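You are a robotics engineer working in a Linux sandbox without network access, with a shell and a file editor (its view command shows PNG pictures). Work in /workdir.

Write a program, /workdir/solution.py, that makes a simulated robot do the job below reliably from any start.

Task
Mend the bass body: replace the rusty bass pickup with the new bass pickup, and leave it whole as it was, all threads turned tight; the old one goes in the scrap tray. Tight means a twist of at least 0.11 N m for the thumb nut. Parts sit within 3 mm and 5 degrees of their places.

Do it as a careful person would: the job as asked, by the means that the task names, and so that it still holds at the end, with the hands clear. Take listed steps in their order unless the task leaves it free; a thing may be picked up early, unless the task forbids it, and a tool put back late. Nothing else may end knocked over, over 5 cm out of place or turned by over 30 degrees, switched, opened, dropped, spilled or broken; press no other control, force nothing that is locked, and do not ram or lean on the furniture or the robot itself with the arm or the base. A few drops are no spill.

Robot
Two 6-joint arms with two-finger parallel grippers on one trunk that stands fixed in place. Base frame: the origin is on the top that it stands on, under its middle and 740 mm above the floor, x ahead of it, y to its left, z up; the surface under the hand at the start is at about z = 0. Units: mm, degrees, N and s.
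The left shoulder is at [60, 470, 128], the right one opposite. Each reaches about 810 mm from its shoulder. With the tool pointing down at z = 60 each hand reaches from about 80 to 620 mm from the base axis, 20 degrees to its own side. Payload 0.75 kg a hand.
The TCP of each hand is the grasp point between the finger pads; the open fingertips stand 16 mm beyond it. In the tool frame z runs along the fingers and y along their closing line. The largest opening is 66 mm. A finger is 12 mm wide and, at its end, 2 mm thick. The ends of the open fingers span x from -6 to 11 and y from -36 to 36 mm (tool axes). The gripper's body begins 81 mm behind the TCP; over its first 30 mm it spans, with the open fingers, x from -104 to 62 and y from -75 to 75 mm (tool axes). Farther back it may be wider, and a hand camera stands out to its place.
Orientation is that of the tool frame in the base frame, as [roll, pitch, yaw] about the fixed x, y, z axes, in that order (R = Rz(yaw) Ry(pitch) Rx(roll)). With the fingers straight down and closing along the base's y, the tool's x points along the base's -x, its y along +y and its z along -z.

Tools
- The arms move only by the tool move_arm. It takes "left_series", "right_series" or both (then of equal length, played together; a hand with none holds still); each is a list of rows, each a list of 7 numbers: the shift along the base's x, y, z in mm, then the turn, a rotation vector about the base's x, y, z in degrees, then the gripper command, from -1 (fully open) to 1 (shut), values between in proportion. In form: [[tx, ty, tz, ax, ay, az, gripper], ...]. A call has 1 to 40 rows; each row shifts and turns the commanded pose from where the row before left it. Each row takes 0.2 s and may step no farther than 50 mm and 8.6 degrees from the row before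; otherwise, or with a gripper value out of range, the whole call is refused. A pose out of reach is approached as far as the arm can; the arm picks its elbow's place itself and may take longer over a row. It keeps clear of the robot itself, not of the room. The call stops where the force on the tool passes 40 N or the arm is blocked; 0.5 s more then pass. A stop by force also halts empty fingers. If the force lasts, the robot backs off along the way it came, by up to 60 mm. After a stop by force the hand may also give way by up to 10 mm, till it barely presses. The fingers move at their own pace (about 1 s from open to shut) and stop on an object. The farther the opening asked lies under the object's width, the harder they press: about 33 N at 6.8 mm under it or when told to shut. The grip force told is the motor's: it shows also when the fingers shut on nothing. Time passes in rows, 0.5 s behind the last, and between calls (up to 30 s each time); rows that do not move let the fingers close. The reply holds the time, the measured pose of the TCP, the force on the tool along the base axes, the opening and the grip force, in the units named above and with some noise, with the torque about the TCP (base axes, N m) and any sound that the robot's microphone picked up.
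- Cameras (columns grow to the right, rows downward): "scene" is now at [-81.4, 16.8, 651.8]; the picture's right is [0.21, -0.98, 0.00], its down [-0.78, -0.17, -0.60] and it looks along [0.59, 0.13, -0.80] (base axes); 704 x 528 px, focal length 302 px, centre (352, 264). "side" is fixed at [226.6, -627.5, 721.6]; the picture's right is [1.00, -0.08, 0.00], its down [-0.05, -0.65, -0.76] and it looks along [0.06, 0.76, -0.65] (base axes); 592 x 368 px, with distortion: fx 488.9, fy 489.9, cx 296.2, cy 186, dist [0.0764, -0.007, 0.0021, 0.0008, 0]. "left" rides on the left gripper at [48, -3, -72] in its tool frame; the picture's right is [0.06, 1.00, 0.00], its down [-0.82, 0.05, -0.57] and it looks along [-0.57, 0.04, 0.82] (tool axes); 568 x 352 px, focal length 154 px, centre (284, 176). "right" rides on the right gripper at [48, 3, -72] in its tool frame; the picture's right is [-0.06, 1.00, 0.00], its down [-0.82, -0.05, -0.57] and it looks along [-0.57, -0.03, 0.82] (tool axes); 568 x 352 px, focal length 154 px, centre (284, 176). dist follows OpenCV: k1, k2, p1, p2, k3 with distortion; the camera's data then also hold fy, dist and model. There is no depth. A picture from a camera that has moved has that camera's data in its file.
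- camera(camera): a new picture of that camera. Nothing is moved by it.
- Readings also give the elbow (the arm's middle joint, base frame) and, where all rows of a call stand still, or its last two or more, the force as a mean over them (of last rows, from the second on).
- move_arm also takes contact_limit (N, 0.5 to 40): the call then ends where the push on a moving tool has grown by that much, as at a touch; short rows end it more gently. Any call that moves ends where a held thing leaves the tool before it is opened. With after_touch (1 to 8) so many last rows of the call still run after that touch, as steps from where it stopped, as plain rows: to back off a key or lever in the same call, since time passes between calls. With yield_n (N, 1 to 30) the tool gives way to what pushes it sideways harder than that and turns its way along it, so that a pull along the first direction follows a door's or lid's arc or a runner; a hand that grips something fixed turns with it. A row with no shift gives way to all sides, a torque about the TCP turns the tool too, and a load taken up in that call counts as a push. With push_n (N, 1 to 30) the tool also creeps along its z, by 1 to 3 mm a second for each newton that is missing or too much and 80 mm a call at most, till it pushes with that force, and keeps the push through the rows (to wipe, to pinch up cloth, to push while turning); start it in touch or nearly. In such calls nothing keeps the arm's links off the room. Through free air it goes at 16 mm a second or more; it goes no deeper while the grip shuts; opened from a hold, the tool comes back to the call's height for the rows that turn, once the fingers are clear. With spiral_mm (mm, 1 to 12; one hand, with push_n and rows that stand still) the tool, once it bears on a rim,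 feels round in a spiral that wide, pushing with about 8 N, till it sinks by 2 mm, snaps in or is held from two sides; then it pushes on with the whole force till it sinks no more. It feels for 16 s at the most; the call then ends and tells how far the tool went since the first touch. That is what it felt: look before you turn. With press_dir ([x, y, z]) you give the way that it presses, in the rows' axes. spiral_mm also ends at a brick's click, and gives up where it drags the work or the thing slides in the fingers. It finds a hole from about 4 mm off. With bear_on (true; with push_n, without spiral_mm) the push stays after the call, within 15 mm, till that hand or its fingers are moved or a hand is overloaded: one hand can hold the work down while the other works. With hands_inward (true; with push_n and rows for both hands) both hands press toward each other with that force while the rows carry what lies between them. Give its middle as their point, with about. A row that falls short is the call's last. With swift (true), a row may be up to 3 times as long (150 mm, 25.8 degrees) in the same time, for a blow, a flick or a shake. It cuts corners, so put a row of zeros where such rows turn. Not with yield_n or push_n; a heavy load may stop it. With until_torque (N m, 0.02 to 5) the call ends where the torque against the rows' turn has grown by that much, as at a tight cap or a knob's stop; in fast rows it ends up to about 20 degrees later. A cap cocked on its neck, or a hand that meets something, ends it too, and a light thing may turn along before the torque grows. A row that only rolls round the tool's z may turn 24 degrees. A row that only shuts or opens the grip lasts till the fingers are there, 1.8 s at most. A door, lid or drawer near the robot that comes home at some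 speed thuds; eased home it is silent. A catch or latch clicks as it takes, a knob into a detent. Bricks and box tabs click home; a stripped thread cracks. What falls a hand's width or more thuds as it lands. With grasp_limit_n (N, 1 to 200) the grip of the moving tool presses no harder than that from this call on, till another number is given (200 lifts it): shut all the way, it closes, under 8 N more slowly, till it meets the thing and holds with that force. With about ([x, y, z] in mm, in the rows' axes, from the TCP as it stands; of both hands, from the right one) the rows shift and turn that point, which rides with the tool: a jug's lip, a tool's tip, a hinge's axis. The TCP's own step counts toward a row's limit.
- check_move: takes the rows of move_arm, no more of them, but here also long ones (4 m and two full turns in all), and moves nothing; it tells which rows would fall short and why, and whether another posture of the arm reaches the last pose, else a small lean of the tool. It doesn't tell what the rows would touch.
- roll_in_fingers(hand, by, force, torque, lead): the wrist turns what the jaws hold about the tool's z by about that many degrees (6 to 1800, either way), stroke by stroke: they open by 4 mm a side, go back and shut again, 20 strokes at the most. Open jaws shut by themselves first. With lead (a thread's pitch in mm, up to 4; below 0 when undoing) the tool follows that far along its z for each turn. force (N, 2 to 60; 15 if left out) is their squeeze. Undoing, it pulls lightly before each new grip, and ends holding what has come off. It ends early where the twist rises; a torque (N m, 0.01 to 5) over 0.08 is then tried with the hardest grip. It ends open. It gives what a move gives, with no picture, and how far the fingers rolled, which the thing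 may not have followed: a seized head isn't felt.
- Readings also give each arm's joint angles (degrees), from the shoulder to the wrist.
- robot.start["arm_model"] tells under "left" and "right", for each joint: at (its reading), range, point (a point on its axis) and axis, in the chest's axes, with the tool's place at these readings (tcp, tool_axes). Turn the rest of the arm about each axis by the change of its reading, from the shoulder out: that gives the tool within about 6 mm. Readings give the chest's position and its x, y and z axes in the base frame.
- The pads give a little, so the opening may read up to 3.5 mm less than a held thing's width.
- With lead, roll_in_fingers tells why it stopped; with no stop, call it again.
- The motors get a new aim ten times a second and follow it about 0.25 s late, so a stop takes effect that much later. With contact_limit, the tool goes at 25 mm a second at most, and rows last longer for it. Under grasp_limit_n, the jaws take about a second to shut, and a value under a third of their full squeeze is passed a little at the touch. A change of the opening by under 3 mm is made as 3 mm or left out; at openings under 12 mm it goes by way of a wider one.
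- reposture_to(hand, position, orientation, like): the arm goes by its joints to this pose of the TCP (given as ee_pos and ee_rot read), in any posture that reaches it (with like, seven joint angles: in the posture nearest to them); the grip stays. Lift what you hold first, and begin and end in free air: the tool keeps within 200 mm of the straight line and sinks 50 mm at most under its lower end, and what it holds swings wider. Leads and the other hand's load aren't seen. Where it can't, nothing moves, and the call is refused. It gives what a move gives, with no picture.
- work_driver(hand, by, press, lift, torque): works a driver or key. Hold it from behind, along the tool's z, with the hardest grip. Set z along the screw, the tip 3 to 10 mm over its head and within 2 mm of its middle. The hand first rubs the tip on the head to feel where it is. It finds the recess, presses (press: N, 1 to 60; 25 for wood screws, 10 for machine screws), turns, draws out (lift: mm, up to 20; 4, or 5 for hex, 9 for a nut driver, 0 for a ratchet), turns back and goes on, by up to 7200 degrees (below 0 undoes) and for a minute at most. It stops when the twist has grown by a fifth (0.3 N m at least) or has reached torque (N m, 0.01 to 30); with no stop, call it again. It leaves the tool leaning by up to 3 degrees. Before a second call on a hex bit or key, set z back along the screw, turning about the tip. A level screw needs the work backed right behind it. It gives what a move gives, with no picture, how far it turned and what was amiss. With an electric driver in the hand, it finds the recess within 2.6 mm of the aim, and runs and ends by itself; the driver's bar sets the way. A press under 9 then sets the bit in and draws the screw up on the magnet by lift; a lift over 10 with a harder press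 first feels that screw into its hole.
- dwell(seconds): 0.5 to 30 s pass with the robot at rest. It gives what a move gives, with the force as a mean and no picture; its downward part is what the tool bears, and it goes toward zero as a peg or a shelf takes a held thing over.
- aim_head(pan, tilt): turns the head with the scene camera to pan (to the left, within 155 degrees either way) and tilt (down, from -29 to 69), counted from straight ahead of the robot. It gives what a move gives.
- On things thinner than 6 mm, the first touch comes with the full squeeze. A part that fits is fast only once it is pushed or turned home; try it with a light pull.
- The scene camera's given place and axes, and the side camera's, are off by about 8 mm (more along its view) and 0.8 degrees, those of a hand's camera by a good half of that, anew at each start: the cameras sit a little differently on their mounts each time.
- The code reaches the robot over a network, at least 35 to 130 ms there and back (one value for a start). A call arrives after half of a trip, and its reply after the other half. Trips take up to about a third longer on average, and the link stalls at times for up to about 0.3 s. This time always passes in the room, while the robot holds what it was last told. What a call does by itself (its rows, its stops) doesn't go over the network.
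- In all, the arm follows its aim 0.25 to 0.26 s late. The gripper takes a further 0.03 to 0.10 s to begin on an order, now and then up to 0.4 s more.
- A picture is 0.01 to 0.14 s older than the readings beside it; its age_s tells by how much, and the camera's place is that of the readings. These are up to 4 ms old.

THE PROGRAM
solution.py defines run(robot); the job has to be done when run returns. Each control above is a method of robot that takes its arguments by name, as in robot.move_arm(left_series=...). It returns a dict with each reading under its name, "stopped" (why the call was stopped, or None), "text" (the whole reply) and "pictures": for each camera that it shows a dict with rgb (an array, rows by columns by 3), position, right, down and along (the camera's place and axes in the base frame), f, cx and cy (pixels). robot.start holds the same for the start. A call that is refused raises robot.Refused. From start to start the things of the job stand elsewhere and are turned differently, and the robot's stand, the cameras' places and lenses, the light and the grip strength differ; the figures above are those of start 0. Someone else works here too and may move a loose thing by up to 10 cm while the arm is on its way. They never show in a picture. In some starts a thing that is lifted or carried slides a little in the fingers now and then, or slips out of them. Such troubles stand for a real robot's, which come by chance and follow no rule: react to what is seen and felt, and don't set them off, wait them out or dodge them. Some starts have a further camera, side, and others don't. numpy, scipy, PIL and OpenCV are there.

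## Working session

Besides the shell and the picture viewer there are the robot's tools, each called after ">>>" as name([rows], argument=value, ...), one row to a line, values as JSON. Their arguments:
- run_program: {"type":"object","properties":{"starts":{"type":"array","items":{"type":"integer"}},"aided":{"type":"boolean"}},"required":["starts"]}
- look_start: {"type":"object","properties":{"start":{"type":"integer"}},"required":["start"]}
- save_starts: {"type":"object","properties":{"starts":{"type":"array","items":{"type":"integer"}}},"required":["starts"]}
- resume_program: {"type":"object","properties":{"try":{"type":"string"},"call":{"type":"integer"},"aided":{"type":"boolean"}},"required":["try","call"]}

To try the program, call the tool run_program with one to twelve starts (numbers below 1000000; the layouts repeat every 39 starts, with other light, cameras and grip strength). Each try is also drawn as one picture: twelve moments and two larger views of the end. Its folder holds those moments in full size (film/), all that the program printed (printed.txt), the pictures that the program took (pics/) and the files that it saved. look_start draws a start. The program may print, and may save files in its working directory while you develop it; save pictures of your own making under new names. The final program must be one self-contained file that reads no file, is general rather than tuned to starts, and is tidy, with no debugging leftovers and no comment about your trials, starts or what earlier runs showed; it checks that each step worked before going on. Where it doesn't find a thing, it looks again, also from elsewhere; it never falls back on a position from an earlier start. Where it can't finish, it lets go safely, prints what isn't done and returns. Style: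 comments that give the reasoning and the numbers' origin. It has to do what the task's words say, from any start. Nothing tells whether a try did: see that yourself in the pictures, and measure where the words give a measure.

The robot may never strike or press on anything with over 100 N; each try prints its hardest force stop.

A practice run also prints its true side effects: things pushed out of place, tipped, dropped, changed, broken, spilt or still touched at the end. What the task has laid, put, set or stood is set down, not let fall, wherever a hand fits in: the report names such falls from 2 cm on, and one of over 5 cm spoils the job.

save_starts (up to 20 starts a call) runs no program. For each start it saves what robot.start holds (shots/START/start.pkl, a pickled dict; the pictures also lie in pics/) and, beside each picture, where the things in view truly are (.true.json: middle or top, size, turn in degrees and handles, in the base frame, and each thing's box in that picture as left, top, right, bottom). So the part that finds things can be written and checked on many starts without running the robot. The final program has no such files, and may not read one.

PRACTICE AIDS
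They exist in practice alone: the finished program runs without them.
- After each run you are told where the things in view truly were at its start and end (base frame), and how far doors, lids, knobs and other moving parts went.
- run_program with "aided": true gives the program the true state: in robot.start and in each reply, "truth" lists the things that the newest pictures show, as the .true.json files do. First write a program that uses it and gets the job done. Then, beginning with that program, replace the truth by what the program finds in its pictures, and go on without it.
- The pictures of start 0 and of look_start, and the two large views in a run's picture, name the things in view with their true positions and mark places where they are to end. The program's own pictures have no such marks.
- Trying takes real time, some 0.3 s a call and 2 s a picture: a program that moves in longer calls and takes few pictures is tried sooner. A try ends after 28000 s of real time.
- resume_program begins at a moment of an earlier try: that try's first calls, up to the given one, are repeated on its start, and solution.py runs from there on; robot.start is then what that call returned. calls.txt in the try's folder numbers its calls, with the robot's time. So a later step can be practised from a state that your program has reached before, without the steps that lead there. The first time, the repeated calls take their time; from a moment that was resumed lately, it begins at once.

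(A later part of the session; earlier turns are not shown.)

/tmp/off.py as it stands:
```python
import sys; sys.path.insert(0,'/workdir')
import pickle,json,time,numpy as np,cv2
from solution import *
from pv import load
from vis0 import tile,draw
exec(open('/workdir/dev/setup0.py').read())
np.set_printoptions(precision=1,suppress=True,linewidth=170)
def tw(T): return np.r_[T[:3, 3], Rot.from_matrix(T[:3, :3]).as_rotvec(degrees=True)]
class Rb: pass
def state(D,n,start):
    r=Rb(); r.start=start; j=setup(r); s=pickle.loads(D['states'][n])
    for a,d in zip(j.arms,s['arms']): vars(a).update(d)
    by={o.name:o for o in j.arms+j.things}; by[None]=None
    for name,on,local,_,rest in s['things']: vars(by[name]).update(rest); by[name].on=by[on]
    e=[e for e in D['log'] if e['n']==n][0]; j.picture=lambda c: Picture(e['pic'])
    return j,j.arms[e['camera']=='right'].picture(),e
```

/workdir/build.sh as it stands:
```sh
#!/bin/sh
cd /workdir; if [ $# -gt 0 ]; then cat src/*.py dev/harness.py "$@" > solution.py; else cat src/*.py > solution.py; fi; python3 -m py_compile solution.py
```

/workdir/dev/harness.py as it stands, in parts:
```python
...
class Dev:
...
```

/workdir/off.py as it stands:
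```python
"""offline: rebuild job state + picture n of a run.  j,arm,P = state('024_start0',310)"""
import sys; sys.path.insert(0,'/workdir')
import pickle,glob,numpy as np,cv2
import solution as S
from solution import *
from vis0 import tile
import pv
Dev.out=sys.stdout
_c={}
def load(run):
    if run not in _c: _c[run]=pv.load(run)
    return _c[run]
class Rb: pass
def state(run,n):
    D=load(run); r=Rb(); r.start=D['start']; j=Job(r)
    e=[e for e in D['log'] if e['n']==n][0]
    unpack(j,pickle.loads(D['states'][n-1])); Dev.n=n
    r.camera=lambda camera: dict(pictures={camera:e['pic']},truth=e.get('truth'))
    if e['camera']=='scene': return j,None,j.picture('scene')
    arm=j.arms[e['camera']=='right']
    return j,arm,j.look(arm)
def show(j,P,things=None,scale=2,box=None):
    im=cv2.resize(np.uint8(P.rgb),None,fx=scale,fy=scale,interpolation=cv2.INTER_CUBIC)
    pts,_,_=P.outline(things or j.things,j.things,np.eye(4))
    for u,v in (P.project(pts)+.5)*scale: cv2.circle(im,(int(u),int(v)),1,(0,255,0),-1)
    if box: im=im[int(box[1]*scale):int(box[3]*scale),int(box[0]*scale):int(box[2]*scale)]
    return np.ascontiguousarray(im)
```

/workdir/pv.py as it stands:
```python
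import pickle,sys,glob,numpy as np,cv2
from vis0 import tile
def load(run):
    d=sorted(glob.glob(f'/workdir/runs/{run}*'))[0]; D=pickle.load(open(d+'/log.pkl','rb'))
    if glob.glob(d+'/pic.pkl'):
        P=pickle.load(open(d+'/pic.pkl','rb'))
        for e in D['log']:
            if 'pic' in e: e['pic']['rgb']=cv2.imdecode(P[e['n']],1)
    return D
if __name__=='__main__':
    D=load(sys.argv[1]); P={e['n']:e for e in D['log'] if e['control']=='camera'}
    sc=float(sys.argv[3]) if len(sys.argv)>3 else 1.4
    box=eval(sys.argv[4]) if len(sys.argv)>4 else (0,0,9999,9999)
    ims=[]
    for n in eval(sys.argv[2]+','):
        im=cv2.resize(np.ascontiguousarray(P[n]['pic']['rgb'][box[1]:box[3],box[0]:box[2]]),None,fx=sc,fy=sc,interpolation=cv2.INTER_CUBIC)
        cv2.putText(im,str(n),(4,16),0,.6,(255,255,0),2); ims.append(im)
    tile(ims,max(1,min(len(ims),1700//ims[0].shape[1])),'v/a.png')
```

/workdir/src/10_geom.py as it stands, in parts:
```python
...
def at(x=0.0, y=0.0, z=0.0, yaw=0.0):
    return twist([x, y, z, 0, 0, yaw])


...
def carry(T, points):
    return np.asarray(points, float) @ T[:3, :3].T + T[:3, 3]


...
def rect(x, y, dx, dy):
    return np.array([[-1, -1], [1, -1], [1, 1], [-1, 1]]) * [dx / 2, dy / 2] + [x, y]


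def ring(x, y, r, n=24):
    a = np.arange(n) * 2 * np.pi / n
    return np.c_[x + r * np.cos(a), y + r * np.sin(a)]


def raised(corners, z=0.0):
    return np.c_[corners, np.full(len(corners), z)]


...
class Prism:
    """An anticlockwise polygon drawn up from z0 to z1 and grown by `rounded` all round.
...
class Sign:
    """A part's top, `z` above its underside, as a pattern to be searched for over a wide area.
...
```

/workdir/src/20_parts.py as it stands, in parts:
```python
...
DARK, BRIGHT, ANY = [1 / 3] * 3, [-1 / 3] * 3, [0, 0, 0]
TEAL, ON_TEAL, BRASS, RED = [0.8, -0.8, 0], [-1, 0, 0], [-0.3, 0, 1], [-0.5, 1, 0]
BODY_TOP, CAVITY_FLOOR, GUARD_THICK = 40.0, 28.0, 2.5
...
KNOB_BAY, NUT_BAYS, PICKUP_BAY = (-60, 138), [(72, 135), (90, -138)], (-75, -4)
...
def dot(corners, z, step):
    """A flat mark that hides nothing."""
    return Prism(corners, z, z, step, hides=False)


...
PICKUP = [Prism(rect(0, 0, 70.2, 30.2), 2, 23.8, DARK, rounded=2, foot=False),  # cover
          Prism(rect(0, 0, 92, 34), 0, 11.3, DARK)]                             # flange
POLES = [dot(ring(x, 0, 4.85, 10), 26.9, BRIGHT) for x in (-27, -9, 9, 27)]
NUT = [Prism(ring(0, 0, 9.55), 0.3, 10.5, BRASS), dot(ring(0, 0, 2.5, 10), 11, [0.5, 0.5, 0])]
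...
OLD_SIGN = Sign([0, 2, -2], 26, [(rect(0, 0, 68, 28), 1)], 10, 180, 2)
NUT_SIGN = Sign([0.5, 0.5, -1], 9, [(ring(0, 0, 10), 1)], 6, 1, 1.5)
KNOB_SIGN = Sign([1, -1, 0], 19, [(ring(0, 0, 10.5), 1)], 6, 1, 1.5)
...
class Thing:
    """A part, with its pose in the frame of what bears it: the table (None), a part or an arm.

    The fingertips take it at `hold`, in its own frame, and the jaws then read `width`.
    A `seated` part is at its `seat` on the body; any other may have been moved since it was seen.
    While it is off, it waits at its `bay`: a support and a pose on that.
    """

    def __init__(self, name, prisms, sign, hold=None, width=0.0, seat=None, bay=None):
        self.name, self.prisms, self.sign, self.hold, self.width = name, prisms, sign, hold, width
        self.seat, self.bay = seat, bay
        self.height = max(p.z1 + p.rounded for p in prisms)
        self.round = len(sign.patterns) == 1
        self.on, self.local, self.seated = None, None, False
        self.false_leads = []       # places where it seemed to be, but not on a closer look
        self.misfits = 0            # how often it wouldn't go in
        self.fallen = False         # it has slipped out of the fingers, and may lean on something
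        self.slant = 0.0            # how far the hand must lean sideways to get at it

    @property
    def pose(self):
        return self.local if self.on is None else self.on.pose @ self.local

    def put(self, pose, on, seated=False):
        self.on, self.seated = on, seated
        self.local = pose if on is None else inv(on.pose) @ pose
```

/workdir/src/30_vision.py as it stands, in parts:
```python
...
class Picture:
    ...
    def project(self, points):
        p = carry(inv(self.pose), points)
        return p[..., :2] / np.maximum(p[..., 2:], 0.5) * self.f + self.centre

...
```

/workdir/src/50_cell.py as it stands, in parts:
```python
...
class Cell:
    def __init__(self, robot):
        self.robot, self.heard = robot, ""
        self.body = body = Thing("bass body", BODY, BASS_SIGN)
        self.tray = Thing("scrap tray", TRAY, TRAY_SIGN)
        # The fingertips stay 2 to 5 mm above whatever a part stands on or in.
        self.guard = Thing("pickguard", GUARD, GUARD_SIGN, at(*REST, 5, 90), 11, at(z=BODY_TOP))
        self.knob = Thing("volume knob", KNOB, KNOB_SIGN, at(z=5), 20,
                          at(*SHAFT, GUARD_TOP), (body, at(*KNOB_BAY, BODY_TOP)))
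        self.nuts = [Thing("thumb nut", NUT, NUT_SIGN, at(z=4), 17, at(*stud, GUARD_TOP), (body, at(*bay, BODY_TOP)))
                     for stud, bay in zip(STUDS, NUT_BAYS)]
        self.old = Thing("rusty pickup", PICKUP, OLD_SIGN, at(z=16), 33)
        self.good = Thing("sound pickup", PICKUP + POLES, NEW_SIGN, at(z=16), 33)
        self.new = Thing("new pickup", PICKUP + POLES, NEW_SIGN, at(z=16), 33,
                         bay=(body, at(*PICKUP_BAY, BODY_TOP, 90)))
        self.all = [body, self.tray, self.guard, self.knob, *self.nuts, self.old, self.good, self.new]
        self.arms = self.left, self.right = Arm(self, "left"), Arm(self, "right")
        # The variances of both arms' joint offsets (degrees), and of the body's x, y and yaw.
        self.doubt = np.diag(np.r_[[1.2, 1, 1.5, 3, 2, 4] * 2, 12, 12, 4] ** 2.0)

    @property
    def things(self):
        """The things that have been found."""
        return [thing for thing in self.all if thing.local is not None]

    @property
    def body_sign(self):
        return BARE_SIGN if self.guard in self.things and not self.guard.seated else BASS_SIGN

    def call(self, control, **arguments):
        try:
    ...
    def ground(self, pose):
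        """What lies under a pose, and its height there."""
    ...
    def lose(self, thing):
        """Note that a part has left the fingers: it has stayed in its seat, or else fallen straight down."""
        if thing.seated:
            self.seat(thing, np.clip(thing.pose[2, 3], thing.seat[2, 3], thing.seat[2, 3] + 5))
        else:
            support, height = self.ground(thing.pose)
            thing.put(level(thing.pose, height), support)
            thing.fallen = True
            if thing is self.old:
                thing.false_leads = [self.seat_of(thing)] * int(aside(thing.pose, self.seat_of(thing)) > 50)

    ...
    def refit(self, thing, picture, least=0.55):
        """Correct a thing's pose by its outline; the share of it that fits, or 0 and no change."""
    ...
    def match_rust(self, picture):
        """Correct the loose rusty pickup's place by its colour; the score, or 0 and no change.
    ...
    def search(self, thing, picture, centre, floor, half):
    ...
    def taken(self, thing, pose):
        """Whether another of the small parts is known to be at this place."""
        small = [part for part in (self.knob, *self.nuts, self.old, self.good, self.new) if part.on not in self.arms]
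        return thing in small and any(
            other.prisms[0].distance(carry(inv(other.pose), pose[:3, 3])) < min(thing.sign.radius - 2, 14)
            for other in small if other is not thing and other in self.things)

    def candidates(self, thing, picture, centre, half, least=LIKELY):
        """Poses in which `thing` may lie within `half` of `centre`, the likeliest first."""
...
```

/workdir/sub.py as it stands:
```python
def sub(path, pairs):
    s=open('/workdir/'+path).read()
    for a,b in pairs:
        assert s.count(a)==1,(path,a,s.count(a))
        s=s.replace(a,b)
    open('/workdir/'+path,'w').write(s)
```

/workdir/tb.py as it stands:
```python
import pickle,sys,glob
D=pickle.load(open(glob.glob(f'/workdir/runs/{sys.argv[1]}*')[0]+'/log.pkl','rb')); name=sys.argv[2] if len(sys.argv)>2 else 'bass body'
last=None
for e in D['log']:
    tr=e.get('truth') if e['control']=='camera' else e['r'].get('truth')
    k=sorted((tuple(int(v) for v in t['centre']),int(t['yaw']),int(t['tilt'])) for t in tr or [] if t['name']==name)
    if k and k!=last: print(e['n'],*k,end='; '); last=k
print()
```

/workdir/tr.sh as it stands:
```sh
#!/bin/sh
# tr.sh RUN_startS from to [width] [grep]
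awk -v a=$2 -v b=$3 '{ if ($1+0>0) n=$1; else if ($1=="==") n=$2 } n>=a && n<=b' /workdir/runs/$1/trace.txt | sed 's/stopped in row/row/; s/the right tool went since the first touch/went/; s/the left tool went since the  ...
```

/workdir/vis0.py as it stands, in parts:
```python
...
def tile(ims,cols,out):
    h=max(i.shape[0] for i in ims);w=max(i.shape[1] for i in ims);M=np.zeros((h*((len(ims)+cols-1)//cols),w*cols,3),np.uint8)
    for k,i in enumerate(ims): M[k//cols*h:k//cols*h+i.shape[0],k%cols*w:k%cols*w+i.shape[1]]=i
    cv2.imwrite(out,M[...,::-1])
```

View /workdir/runs/040_start48/film.png

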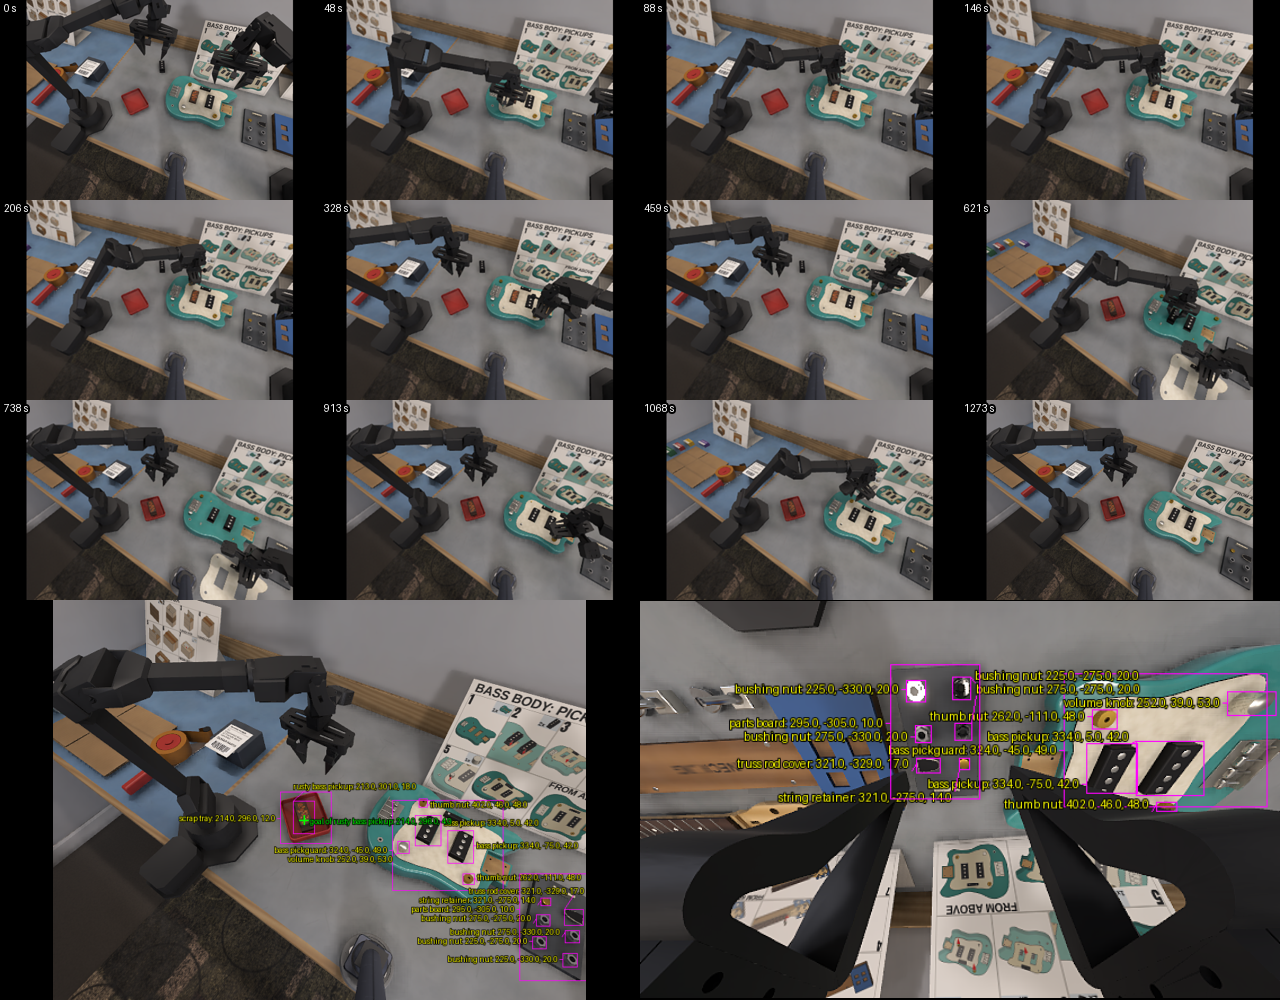

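```bash
cd /workdir; for r in 037_start29 038_start5 033_start17 039_start16; do echo "# $r"; python3 tb.py $r "volume knob" | tr ';' '\n' | awk -F'[ ,()]+' '{y=$6; if (y!=l) printf "%s:z%s:%s ", $2,$5,y; l=y}'; echo; done; for d in runs/03[1378]_start*; do [ -f $d/log.pkl ] && python3 tb.py $(basename $d) "volume knob" | tr ';' '\n' | grep '(' | tail -1 | awk -F'[ ,()]+' '{printf "%s ", $6}'; done
```

```text
# 037_start29
21:z57:-91 27:z78:-90 29:z60:-91 78:z50:-90 370:z50:-89 570:z50:-90 572:z74:-89 579:z55:-90 583:z54:-89 584:z55:-96 :z: 
# 038_start5
23:z58:-90 26:z77:-91 29:z75:-90 31:z60:-91 119:z50:-90 596:z76:-99 598:z74:-98 602:z64:-99 606:z54:-98 607:z54:-99 610:z55:-98 :z: 
# 033_start17
22:z58:-90 369:z50:-89 582:z54:-88 :z: 
# 039_start16
23:z57:-90 25:z66:-93 224:z50:-92 401:z50:-93 429:z50:-92 542:z50:-93 646:z73:-92 648:z72:-93 :z: 
-88 -89 -88 -90 -89 -87 -89 -96 -90 -90 -91 -90 -90 -89 -96 -90 -88 -88 -90 -92 -90 -92 -98 -90 
```

```bash
cd /workdir; ./tr.sh 037_start29 574 598 140 | grep -vE "look \["; echo; ./tr.sh 038_start5 586 597 140 | grep -vE "look \["; for d in runs/033_start*; do [ -f $d/log.pkl ] && echo $(basename $d) $(python3 tb.py $(basename $d) "volume knob" | tr ';' '\n' | awk -F'[ ,()]+' '{y=$6; if (y!=l) printf "%s:z%s:%s ", $2,$5,y; l=y}') | grep -- '-96'; done
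```

```text
574 L fit_in.go *[-81.3 73.2 61.4|-0.3 0.1 0.0] F[3 -5 -0] g20.1 
575   refit volume knob [-0.1 0.0 0.2] 23/30 
576 L fit_in.settle *[-81.3 72.6 60.5|-0.4 0.4 0.1] F[-0 -0 -1] g20.1 
577 L fit_in.dip *[-82.6 74.5 53.8|0.4 -0.1 0.2] F[-1 3 4] g20.1 
578 L fit_in.bear *[-82.6 74.4 53.8|0.4 -0.1 0.2] F[1 -2 8] g20.1 
579 L fit_in.feel *[-83.6 73.3 44.0|0.2 0.0 0.4] F[-0 2 2] g20.1 went: [-1.2, -1.3, -10.1] | SANK!
580 L knob_on.bear *[-83.4 73.0 43.4|0.2 0.1 0.4] F[1 -1 14] g20.1 
581 L knob_on.bear *[-83.4 73.0 43.1|0.2 0.2 0.4] F[0 -0 17] g20.1 
582 L knob_on.bear *[-83.5 73.0 43.0|0.2 0.2 0.4] F[0 0 21] g20.1 
583 L knob_on.bear *[-83.4 72.9 43.3|0.3 0.2 0.5] F[0 2 12] g20.1 
584 L let_go.jaws [-84.2 74.6 44.5|0.2 0.7 0.8] F[-1 -0 1] g47.9 
585 L rise_to.go [-84.5 75.9 69.1|0.4 0.2 0.7] F[0 -1 -2] g47.9 
586 L rise_to.go [-84.0 74.6 74.6|0.1 0.8 0.8] F[0 -2 -2] g47.9 
587 L rise_to.go [-83.7 73.5 86.4|0.0 1.0 0.7] F[1 -1 -2] g47.9 
588 L travel.go [-82.2 74.4 82.1|-0.1 0.3 -0.1] F[-1 3 0] g47.9 
589 L press_knob.jaws [-82.4 74.0 81.8|0.0 0.3 0.0] F[-1 2 -0] g0.0 
591 L press_knob.settle [-78.6 72.5 72.9|-0.5 1.5 0.0] F[2 -2 1] g0.0 
592 L touch_down.dip [-79.3 74.3 64.5|-0.3 0.8 -0.1] F[-1 3 3] g0.0 
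593 L touch_down.dip [-79.2 74.2 64.5|-0.2 0.7 0.0] F[-2 3 6] g0.0 
594 L touch_down.dip [-79.2 74.0 64.4|-0.2 0.7 0.0] F[-1 2 12] g0.0 
595 L press_knob.bear [-79.3 74.0 64.3|-0.2 0.8 0.0] F[1 -1 17] g0.0 
596 L press_knob.bear [-79.4 74.3 64.2|-0.3 0.8 -0.1] F[1 -3 19] g0.0 
597 L press_knob.bear [-79.5 74.5 64.0|-0.3 0.8 -0.1] F[2 -2 24] g0.0 
598 L press_knob.bear [-79.5 74.7 63.8|-0.3 0.8 -0.1] F[1 0 26] g0.0 

586 L travel.go [-43.7 130.8 99.8|-0.1 0.3 -0.2] F[2 -4 -1] g35.5 
587   cand volume knob [273 106 40 0] [408 138 40 0] [381 63 42 0] [210 -29 0 0]
587   refit volume knob [0.8 -0.4 0.2] 44/60 
587   refit volume knob [] 4/42 FAILED
587   refit volume knob [-1.2 -3.8 0.0] 19/26 
587   refit volume knob [0.1 0.3 0.2] 44/60 
588 L descend.go [-60.4 136.7 70.8|0.2 -0.3 0.1] F[3 -4 0] g35.5 
589   refit volume knob [-0.6 -0.2 0.4] 48/60 
590 L descend.go [-61.8 137.2 47.7|-0.1 0.3 0.4] F[0 -0 2] g35.5 
591   refit volume knob [-0.4 -0.1 0.3] 51/60 
592 L take.settle [-62.2 138.0 45.9|0.0 0.2 0.1] F[1 -2 0] g35.5 
593 L take.settle [-62.6 138.7 45.8|0.1 0.1 -0.2] F[1 -3 0] g35.5 
594 L take.jaws [-62.7 138.9 45.7|0.1 0.1 -0.2] F[1 -1 0] g20.0 
595 L rise_to.go *[-61.9 138.1 65.3|0.1 -0.4 0.0] F[0 -0 -3] g20.0 
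596 L bring.go *[-82.9 73.7 66.5|-0.1 0.2 -0.1] F[-0 3 -1] g19.8 
597   refit volume knob [0.6 0.0 -1.4] 28/31 
033_start22 22:z57:-90 28:z75:-91 478:z50:-90 585:z69:-91 593:z54:-92 595:z54:-95 596:z54:-96 :z:
```

```bash
cd /workdir
./build.sh dev/none.py; cat > /tmp/t.py <<'E'
import sys; sys.path.insert(0,'/workdir')
from off import *
import io; Dev.out=io.StringIO()
BAR=Sign([0.5,0.5,0],15,[(rect(0,0,90,36),-1)],12,180,2)
ims=[]
for run,n,w in (('039_start1',331,'new'),('039_start7',352,'new'),('039_start12',329,'new'),('039_start12',345,'new'),('039_start12',347,'new'),('039_start9',322,'new'),('039_start2',309,'old'),('039_start2',318,'old'),('039_start2',320,'old'),('039_start2',333,'old'),('039_start16',359,'new'),('039_start16',285,'old')):
    D=load(run); n=[e['n'] for e in D['log'] if e['control']=='camera' and e['n']>=n and e['camera']!='scene'][0]
    j,arm,P=state(run,n); t=getattr(j,w); res=[]
    for floor in (0,40):
        for s,p in P.search(BAR,t.pose[:2,3],floor,130):
            if abs(j.ground(p)[1]-floor)<13 and not j.taken(t,p): res.append((s,p))
    res.sort(key=lambda r:-r[0]); im=np.uint8(P.rgb).copy()
    for (s,p),c in zip(res[:2],((0,255,0),(255,0,255))):
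        for z in (0,30): cv2.polylines(im,[P.project(carry(p,raised(rect(0,0,88,30),z))).round().astype(np.int32)],True,c,1)
    own=max(s for s,p in P.search(t.sign,t.pose[:2,3],j.ground(t.pose)[1],130))
    cv2.putText(im,f"{run[-2:]} {n} "+' '.join(f'{s:.2f}' for s,_ in res[:3])+f' own {own:.2f}',(80,16),0,.5,(255,255,0),2); ims.append(np.ascontiguousarray(im[:260,74:494]))
tile(ims,4,'v/a.png')
E
python3 /tmp/t.py
```

```text
(no output)
```

View /workdir/v/a.png

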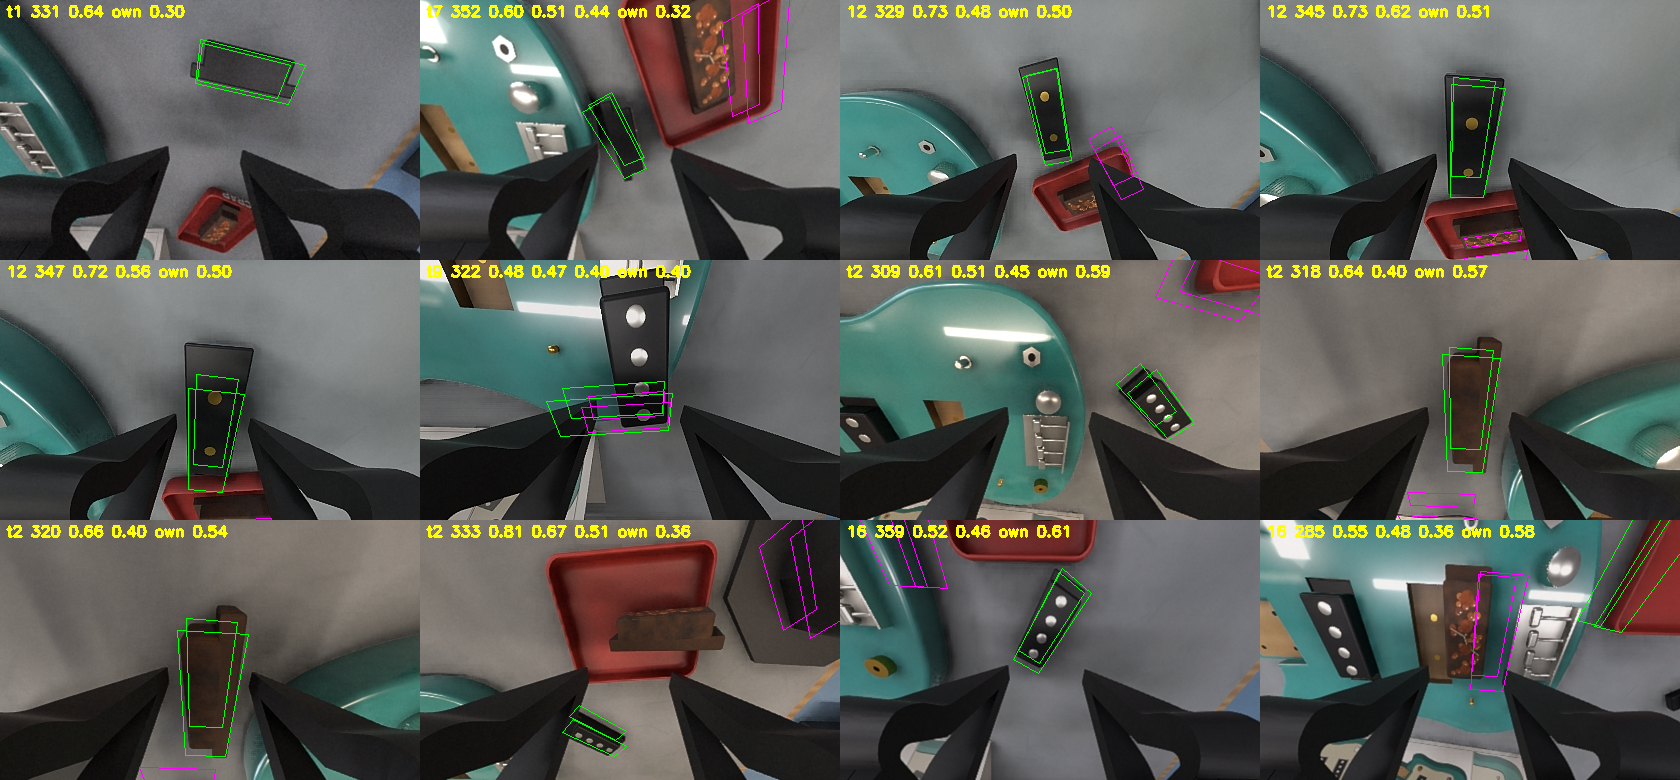

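```bash
cd /workdir; python3 - <<'E'
from sub import sub
sub('src/20_parts.py',[('''POLES = [dot(''','''# After a fall, a pickup may lie on its side, where it shows a T with the flange toward y, or on its back.
ON_SIDE = [Prism([(-37, -12.5), (37, -12.5), (37, 2.2), (46, 2.2), (46, 13.5), (-46, 13.5), (-46, 2.2), (-37, 2.2)],
                 0, 34, ANY)]
ON_BACK = [Prism(rect(0, 0, 92, 34), 15.7, 27, ANY)] + [dot(ring(x, 0, 3.5, 10), 27, ON_TEAL) for x in (-22, 22)]
POLES = [dot('''),
('''NUT_SIGN = ''','''BLACK_BAR, BROWN_BAR = (Sign(tone, 15, [(rect(0, 0, 90, 36), 1)], 12, 180, 2) for tone in ([-0.5, -0.5, 0], [1, 0, -1]))
NUT_SIGN = '''),
('''    While it is off, it waits at its `bay`: a support and a pose on that.
    """

    def __init__(self, name, prisms, sign, hold=None, width=0.0, seat=None, bay=None):
        self.name, self.prisms, self.sign, self.hold, self.width = name, prisms, sign, hold, width
        self.seat, self.bay = seat, bay
        self.height = max(p.z1 + p.rounded for p in prisms)
        self.round = len(sign.patterns) == 1
''','''    While it is off, it waits at its `bay`: a support and a pose on that. `tumbled` gives its
    prisms, sign and width for each way in which it may come to lie other than upright.
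    """

    def __init__(self, name, prisms, sign, hold=None, width=0.0, seat=None, bay=None, tumbled=()):
        self.name, self.hold, self.seat, self.bay = name, hold, seat, bay
        self.ways = [(prisms, sign, width), *tumbled]
        self.lie(0)
        self.round = len(sign.patterns) == 1
'''),
('''    @property
    def pose(self):
        return self.local if''','''    def lie(self, way):
        self.way = way
        self.prisms, self.sign, self.width = self.ways[way]
        self.height = max(p.z1 + p.rounded for p in self.prisms)

    @property
    def pose(self):
        return self.local if''')])
sub('src/50_cell.py',[('''Thing("rusty pickup", PICKUP, OLD_SIGN, at(z=16), 33)''','''Thing("rusty pickup", PICKUP, OLD_SIGN, at(z=16), 33, tumbled=[(ON_SIDE, BROWN_BAR, 26.5), (ON_BACK, BROWN_BAR, 33)])'''),
('''bay=(body, at(*PICKUP_BAY, BODY_TOP, 90)))''','''bay=(body, at(*PICKUP_BAY, BODY_TOP, 90)), tumbled=[(ON_SIDE, BLACK_BAR, 26.5), (ON_BACK, BLACK_BAR, 33)])'''),
('''        if thing is self.old:
            return self.match_rust(picture)''','''        if thing is self.old and not thing.way:
            return self.match_rust(picture)''')])
E
./build.sh dev/none.py; cat > /tmp/t.py <<'E'
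import sys; sys.path.insert(0,'/workdir')
from off import *
import io; Dev.out=io.StringIO()
ims=[]
for run,n,w in (('039_start1',331,'new'),('039_start7',352,'new'),('039_start12',329,'new'),('039_start12',345,'new'),('039_start12',347,'new'),('039_start9',322,'new'),('039_start2',312,'old'),('039_start2',318,'old'),('039_start2',320,'old'),('039_start2',333,'old'),('039_start16',359,'new'),('039_start16',285,'old')):
    D=load(run); n=[e['n'] for e in D['log'] if e['control']=='camera' and e['n']>=n and e['camera']!='scene'][0]
    j,arm,P=state(run,n); t=getattr(j,w); last=t.pose; best=[]
    for way in (0,1,2):
        t.lie(way); res=[(0,last)]
        c=j.candidates(t,P,last[:2,3],130)[:2]
        for p in [q@at(x,0,0,yaw) for q in c for x in (-12,0,12) for yaw in (0,180)[:1+(way==1)]]:
            t.put(p,j.ground(p)[0]); f=j.refit(t,P,0.3); res.append((f,t.pose))
        best.append(max(res,key=lambda r:r[0]))
    way=int(np.argmax([b[0] for b in best])); t.lie(way); t.put(best[way][1],None)
    im=show(j,P,[t],1)
    cv2.putText(im,f"{run[-2:]} {n} "+' '.join(f'{s:.2f}' for s,_ in best)+f' z{t.pose[2,3]:.0f}',(80,16),0,.5,(255,255,0),2); ims.append(np.ascontiguousarray(im[:260,74:494]))
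tile(ims,4,'v/a.png')
E
python3 /tmp/t.py
```

```text
(no output)
```

View /workdir/v/a.png

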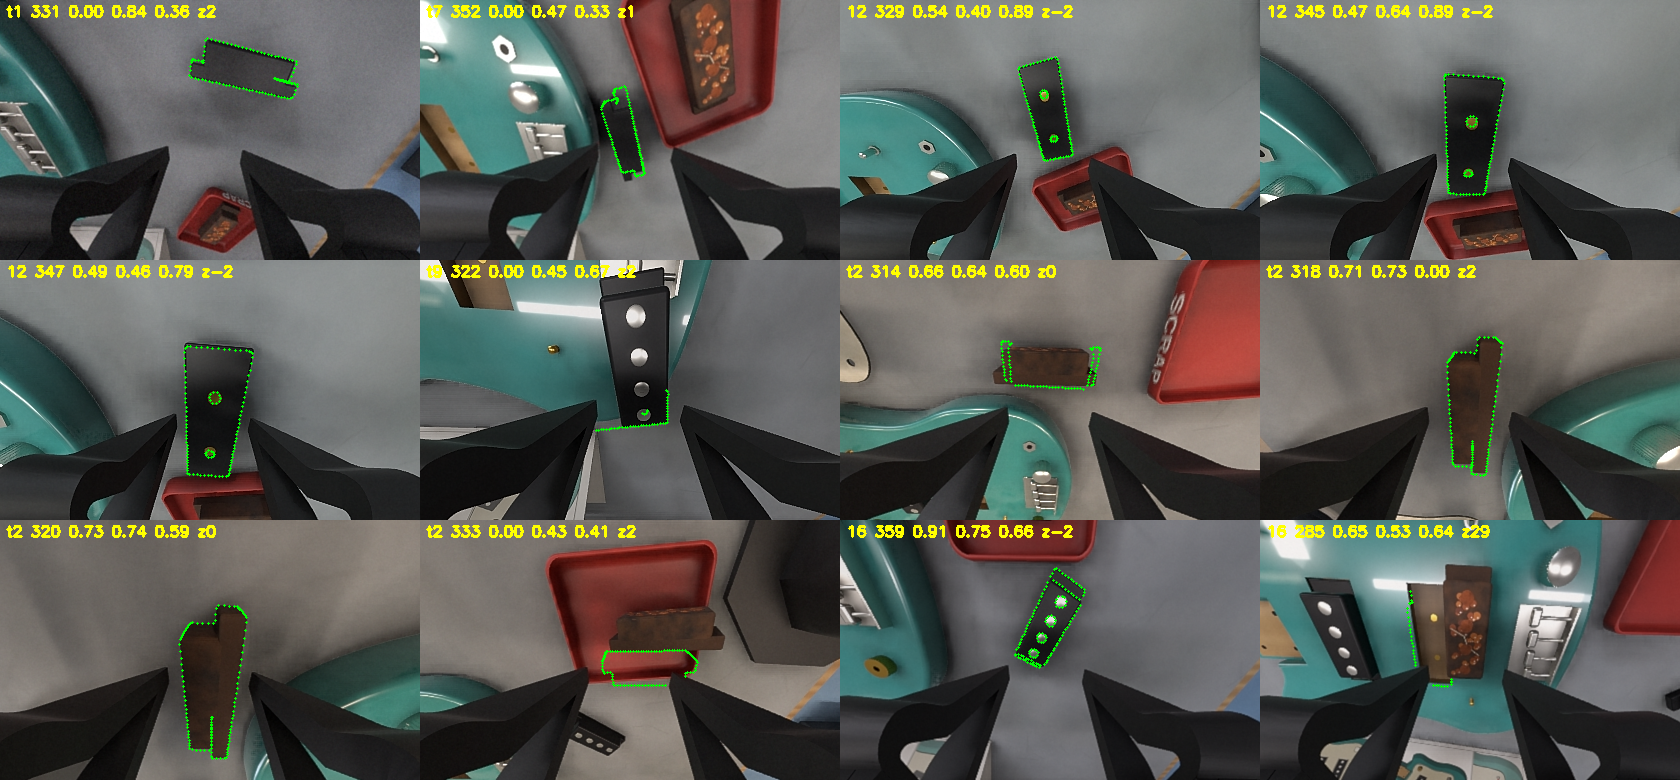

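```bash
cd /workdir && ls && wc -l src/* old/solution_f.py solution.py && diff -r src old/src_f | head -200
```

```text
__pycache__
aimd.py
aimfit.py
armfit.py
ba.pkl
ba.py
ba2.py
ba3.py
ba4.py
build.sh
dev
dev0.py
fing.py
fing2.pkl
fing2.py
kin.py
lead.py
m.py
off.py
old
p.sh
pics
poses.pkl
pv.py
runs
sagfit.py
shots
sm.sh
solution.py
src
start0
sub.py
tb.py
tq.py
tr.sh
v
vis0.py
   191 src/10_geom.py
   127 src/20_parts.py
   188 src/30_vision.py
   283 src/40_arm.py
   245 src/50_cell.py
   605 src/60_job.py
  1628 old/solution_f.py
  1728 solution.py
  4995 total
diff -r src/20_parts.py old/src_f/20_parts.py
63,66d62
< # After a fall, a pickup may lie on its side, where it shows a T with the flange toward y, or on its back.
< ON_SIDE = [Prism([(-37, -12.5), (37, -12.5), (37, 2.2), (46, 2.2), (46, 13.5), (-46, 13.5), (-46, 2.2), (-37, 2.2)],
<                  0, 34, ANY)]
< ON_BACK = [Prism(rect(0, 0, 92, 34), 15.7, 27, ANY)] + [dot(ring(x, 0, 3.5, 10), 27, ON_TEAL) for x in (-22, 22)]
80d75
< BLACK_BAR, BROWN_BAR = (Sign(tone, 15, [(rect(0, 0, 90, 36), 1)], 12, 180, 2) for tone in ([-0.5, -0.5, 0], [1, 0, -1]))
101,102c96
<     While it is off, it waits at its `bay`: a support and a pose on that. `tumbled` gives its
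<     prisms, sign and width for each way in which it may come to lie other than upright.
---
>     While it is off, it waits at its `bay`: a support and a pose on that.
105,108c99,102
<     def __init__(self, name, prisms, sign, hold=None, width=0.0, seat=None, bay=None, tumbled=()):
<         self.name, self.hold, self.seat, self.bay = name, hold, seat, bay
<         self.ways = [(prisms, sign, width), *tumbled]
<         self.lie(0)
---
>     def __init__(self, name, prisms, sign, hold=None, width=0.0, seat=None, bay=None):
>         self.name, self.prisms, self.sign, self.hold, self.width = name, prisms, sign, hold, width
>         self.seat, self.bay = seat, bay
>         self.height = max(p.z1 + p.rounded for p in prisms)
115,119d108
< 
<     def lie(self, way):
<         self.way = way
<         self.prisms, self.sign, self.width = self.ways[way]
<         self.height = max(p.z1 + p.rounded for p in self.prisms)
diff -r src/50_cell.py old/src_f/50_cell.py
21c21
<         self.old = Thing("rusty pickup", PICKUP, OLD_SIGN, at(z=16), 33, tumbled=[(ON_SIDE, BROWN_BAR, 26.5), (ON_BACK, BROWN_BAR, 33)])
---
>         self.old = Thing("rusty pickup", PICKUP, OLD_SIGN, at(z=16), 33)
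24c24
<                          bay=(body, at(*PICKUP_BAY, BODY_TOP, 90)), tumbled=[(ON_SIDE, BLACK_BAR, 26.5), (ON_BACK, BLACK_BAR, 33)])
---
>                          bay=(body, at(*PICKUP_BAY, BODY_TOP, 90)))
156c156
<         if thing is self.old and not thing.way:
---
>         if thing is self.old:
```

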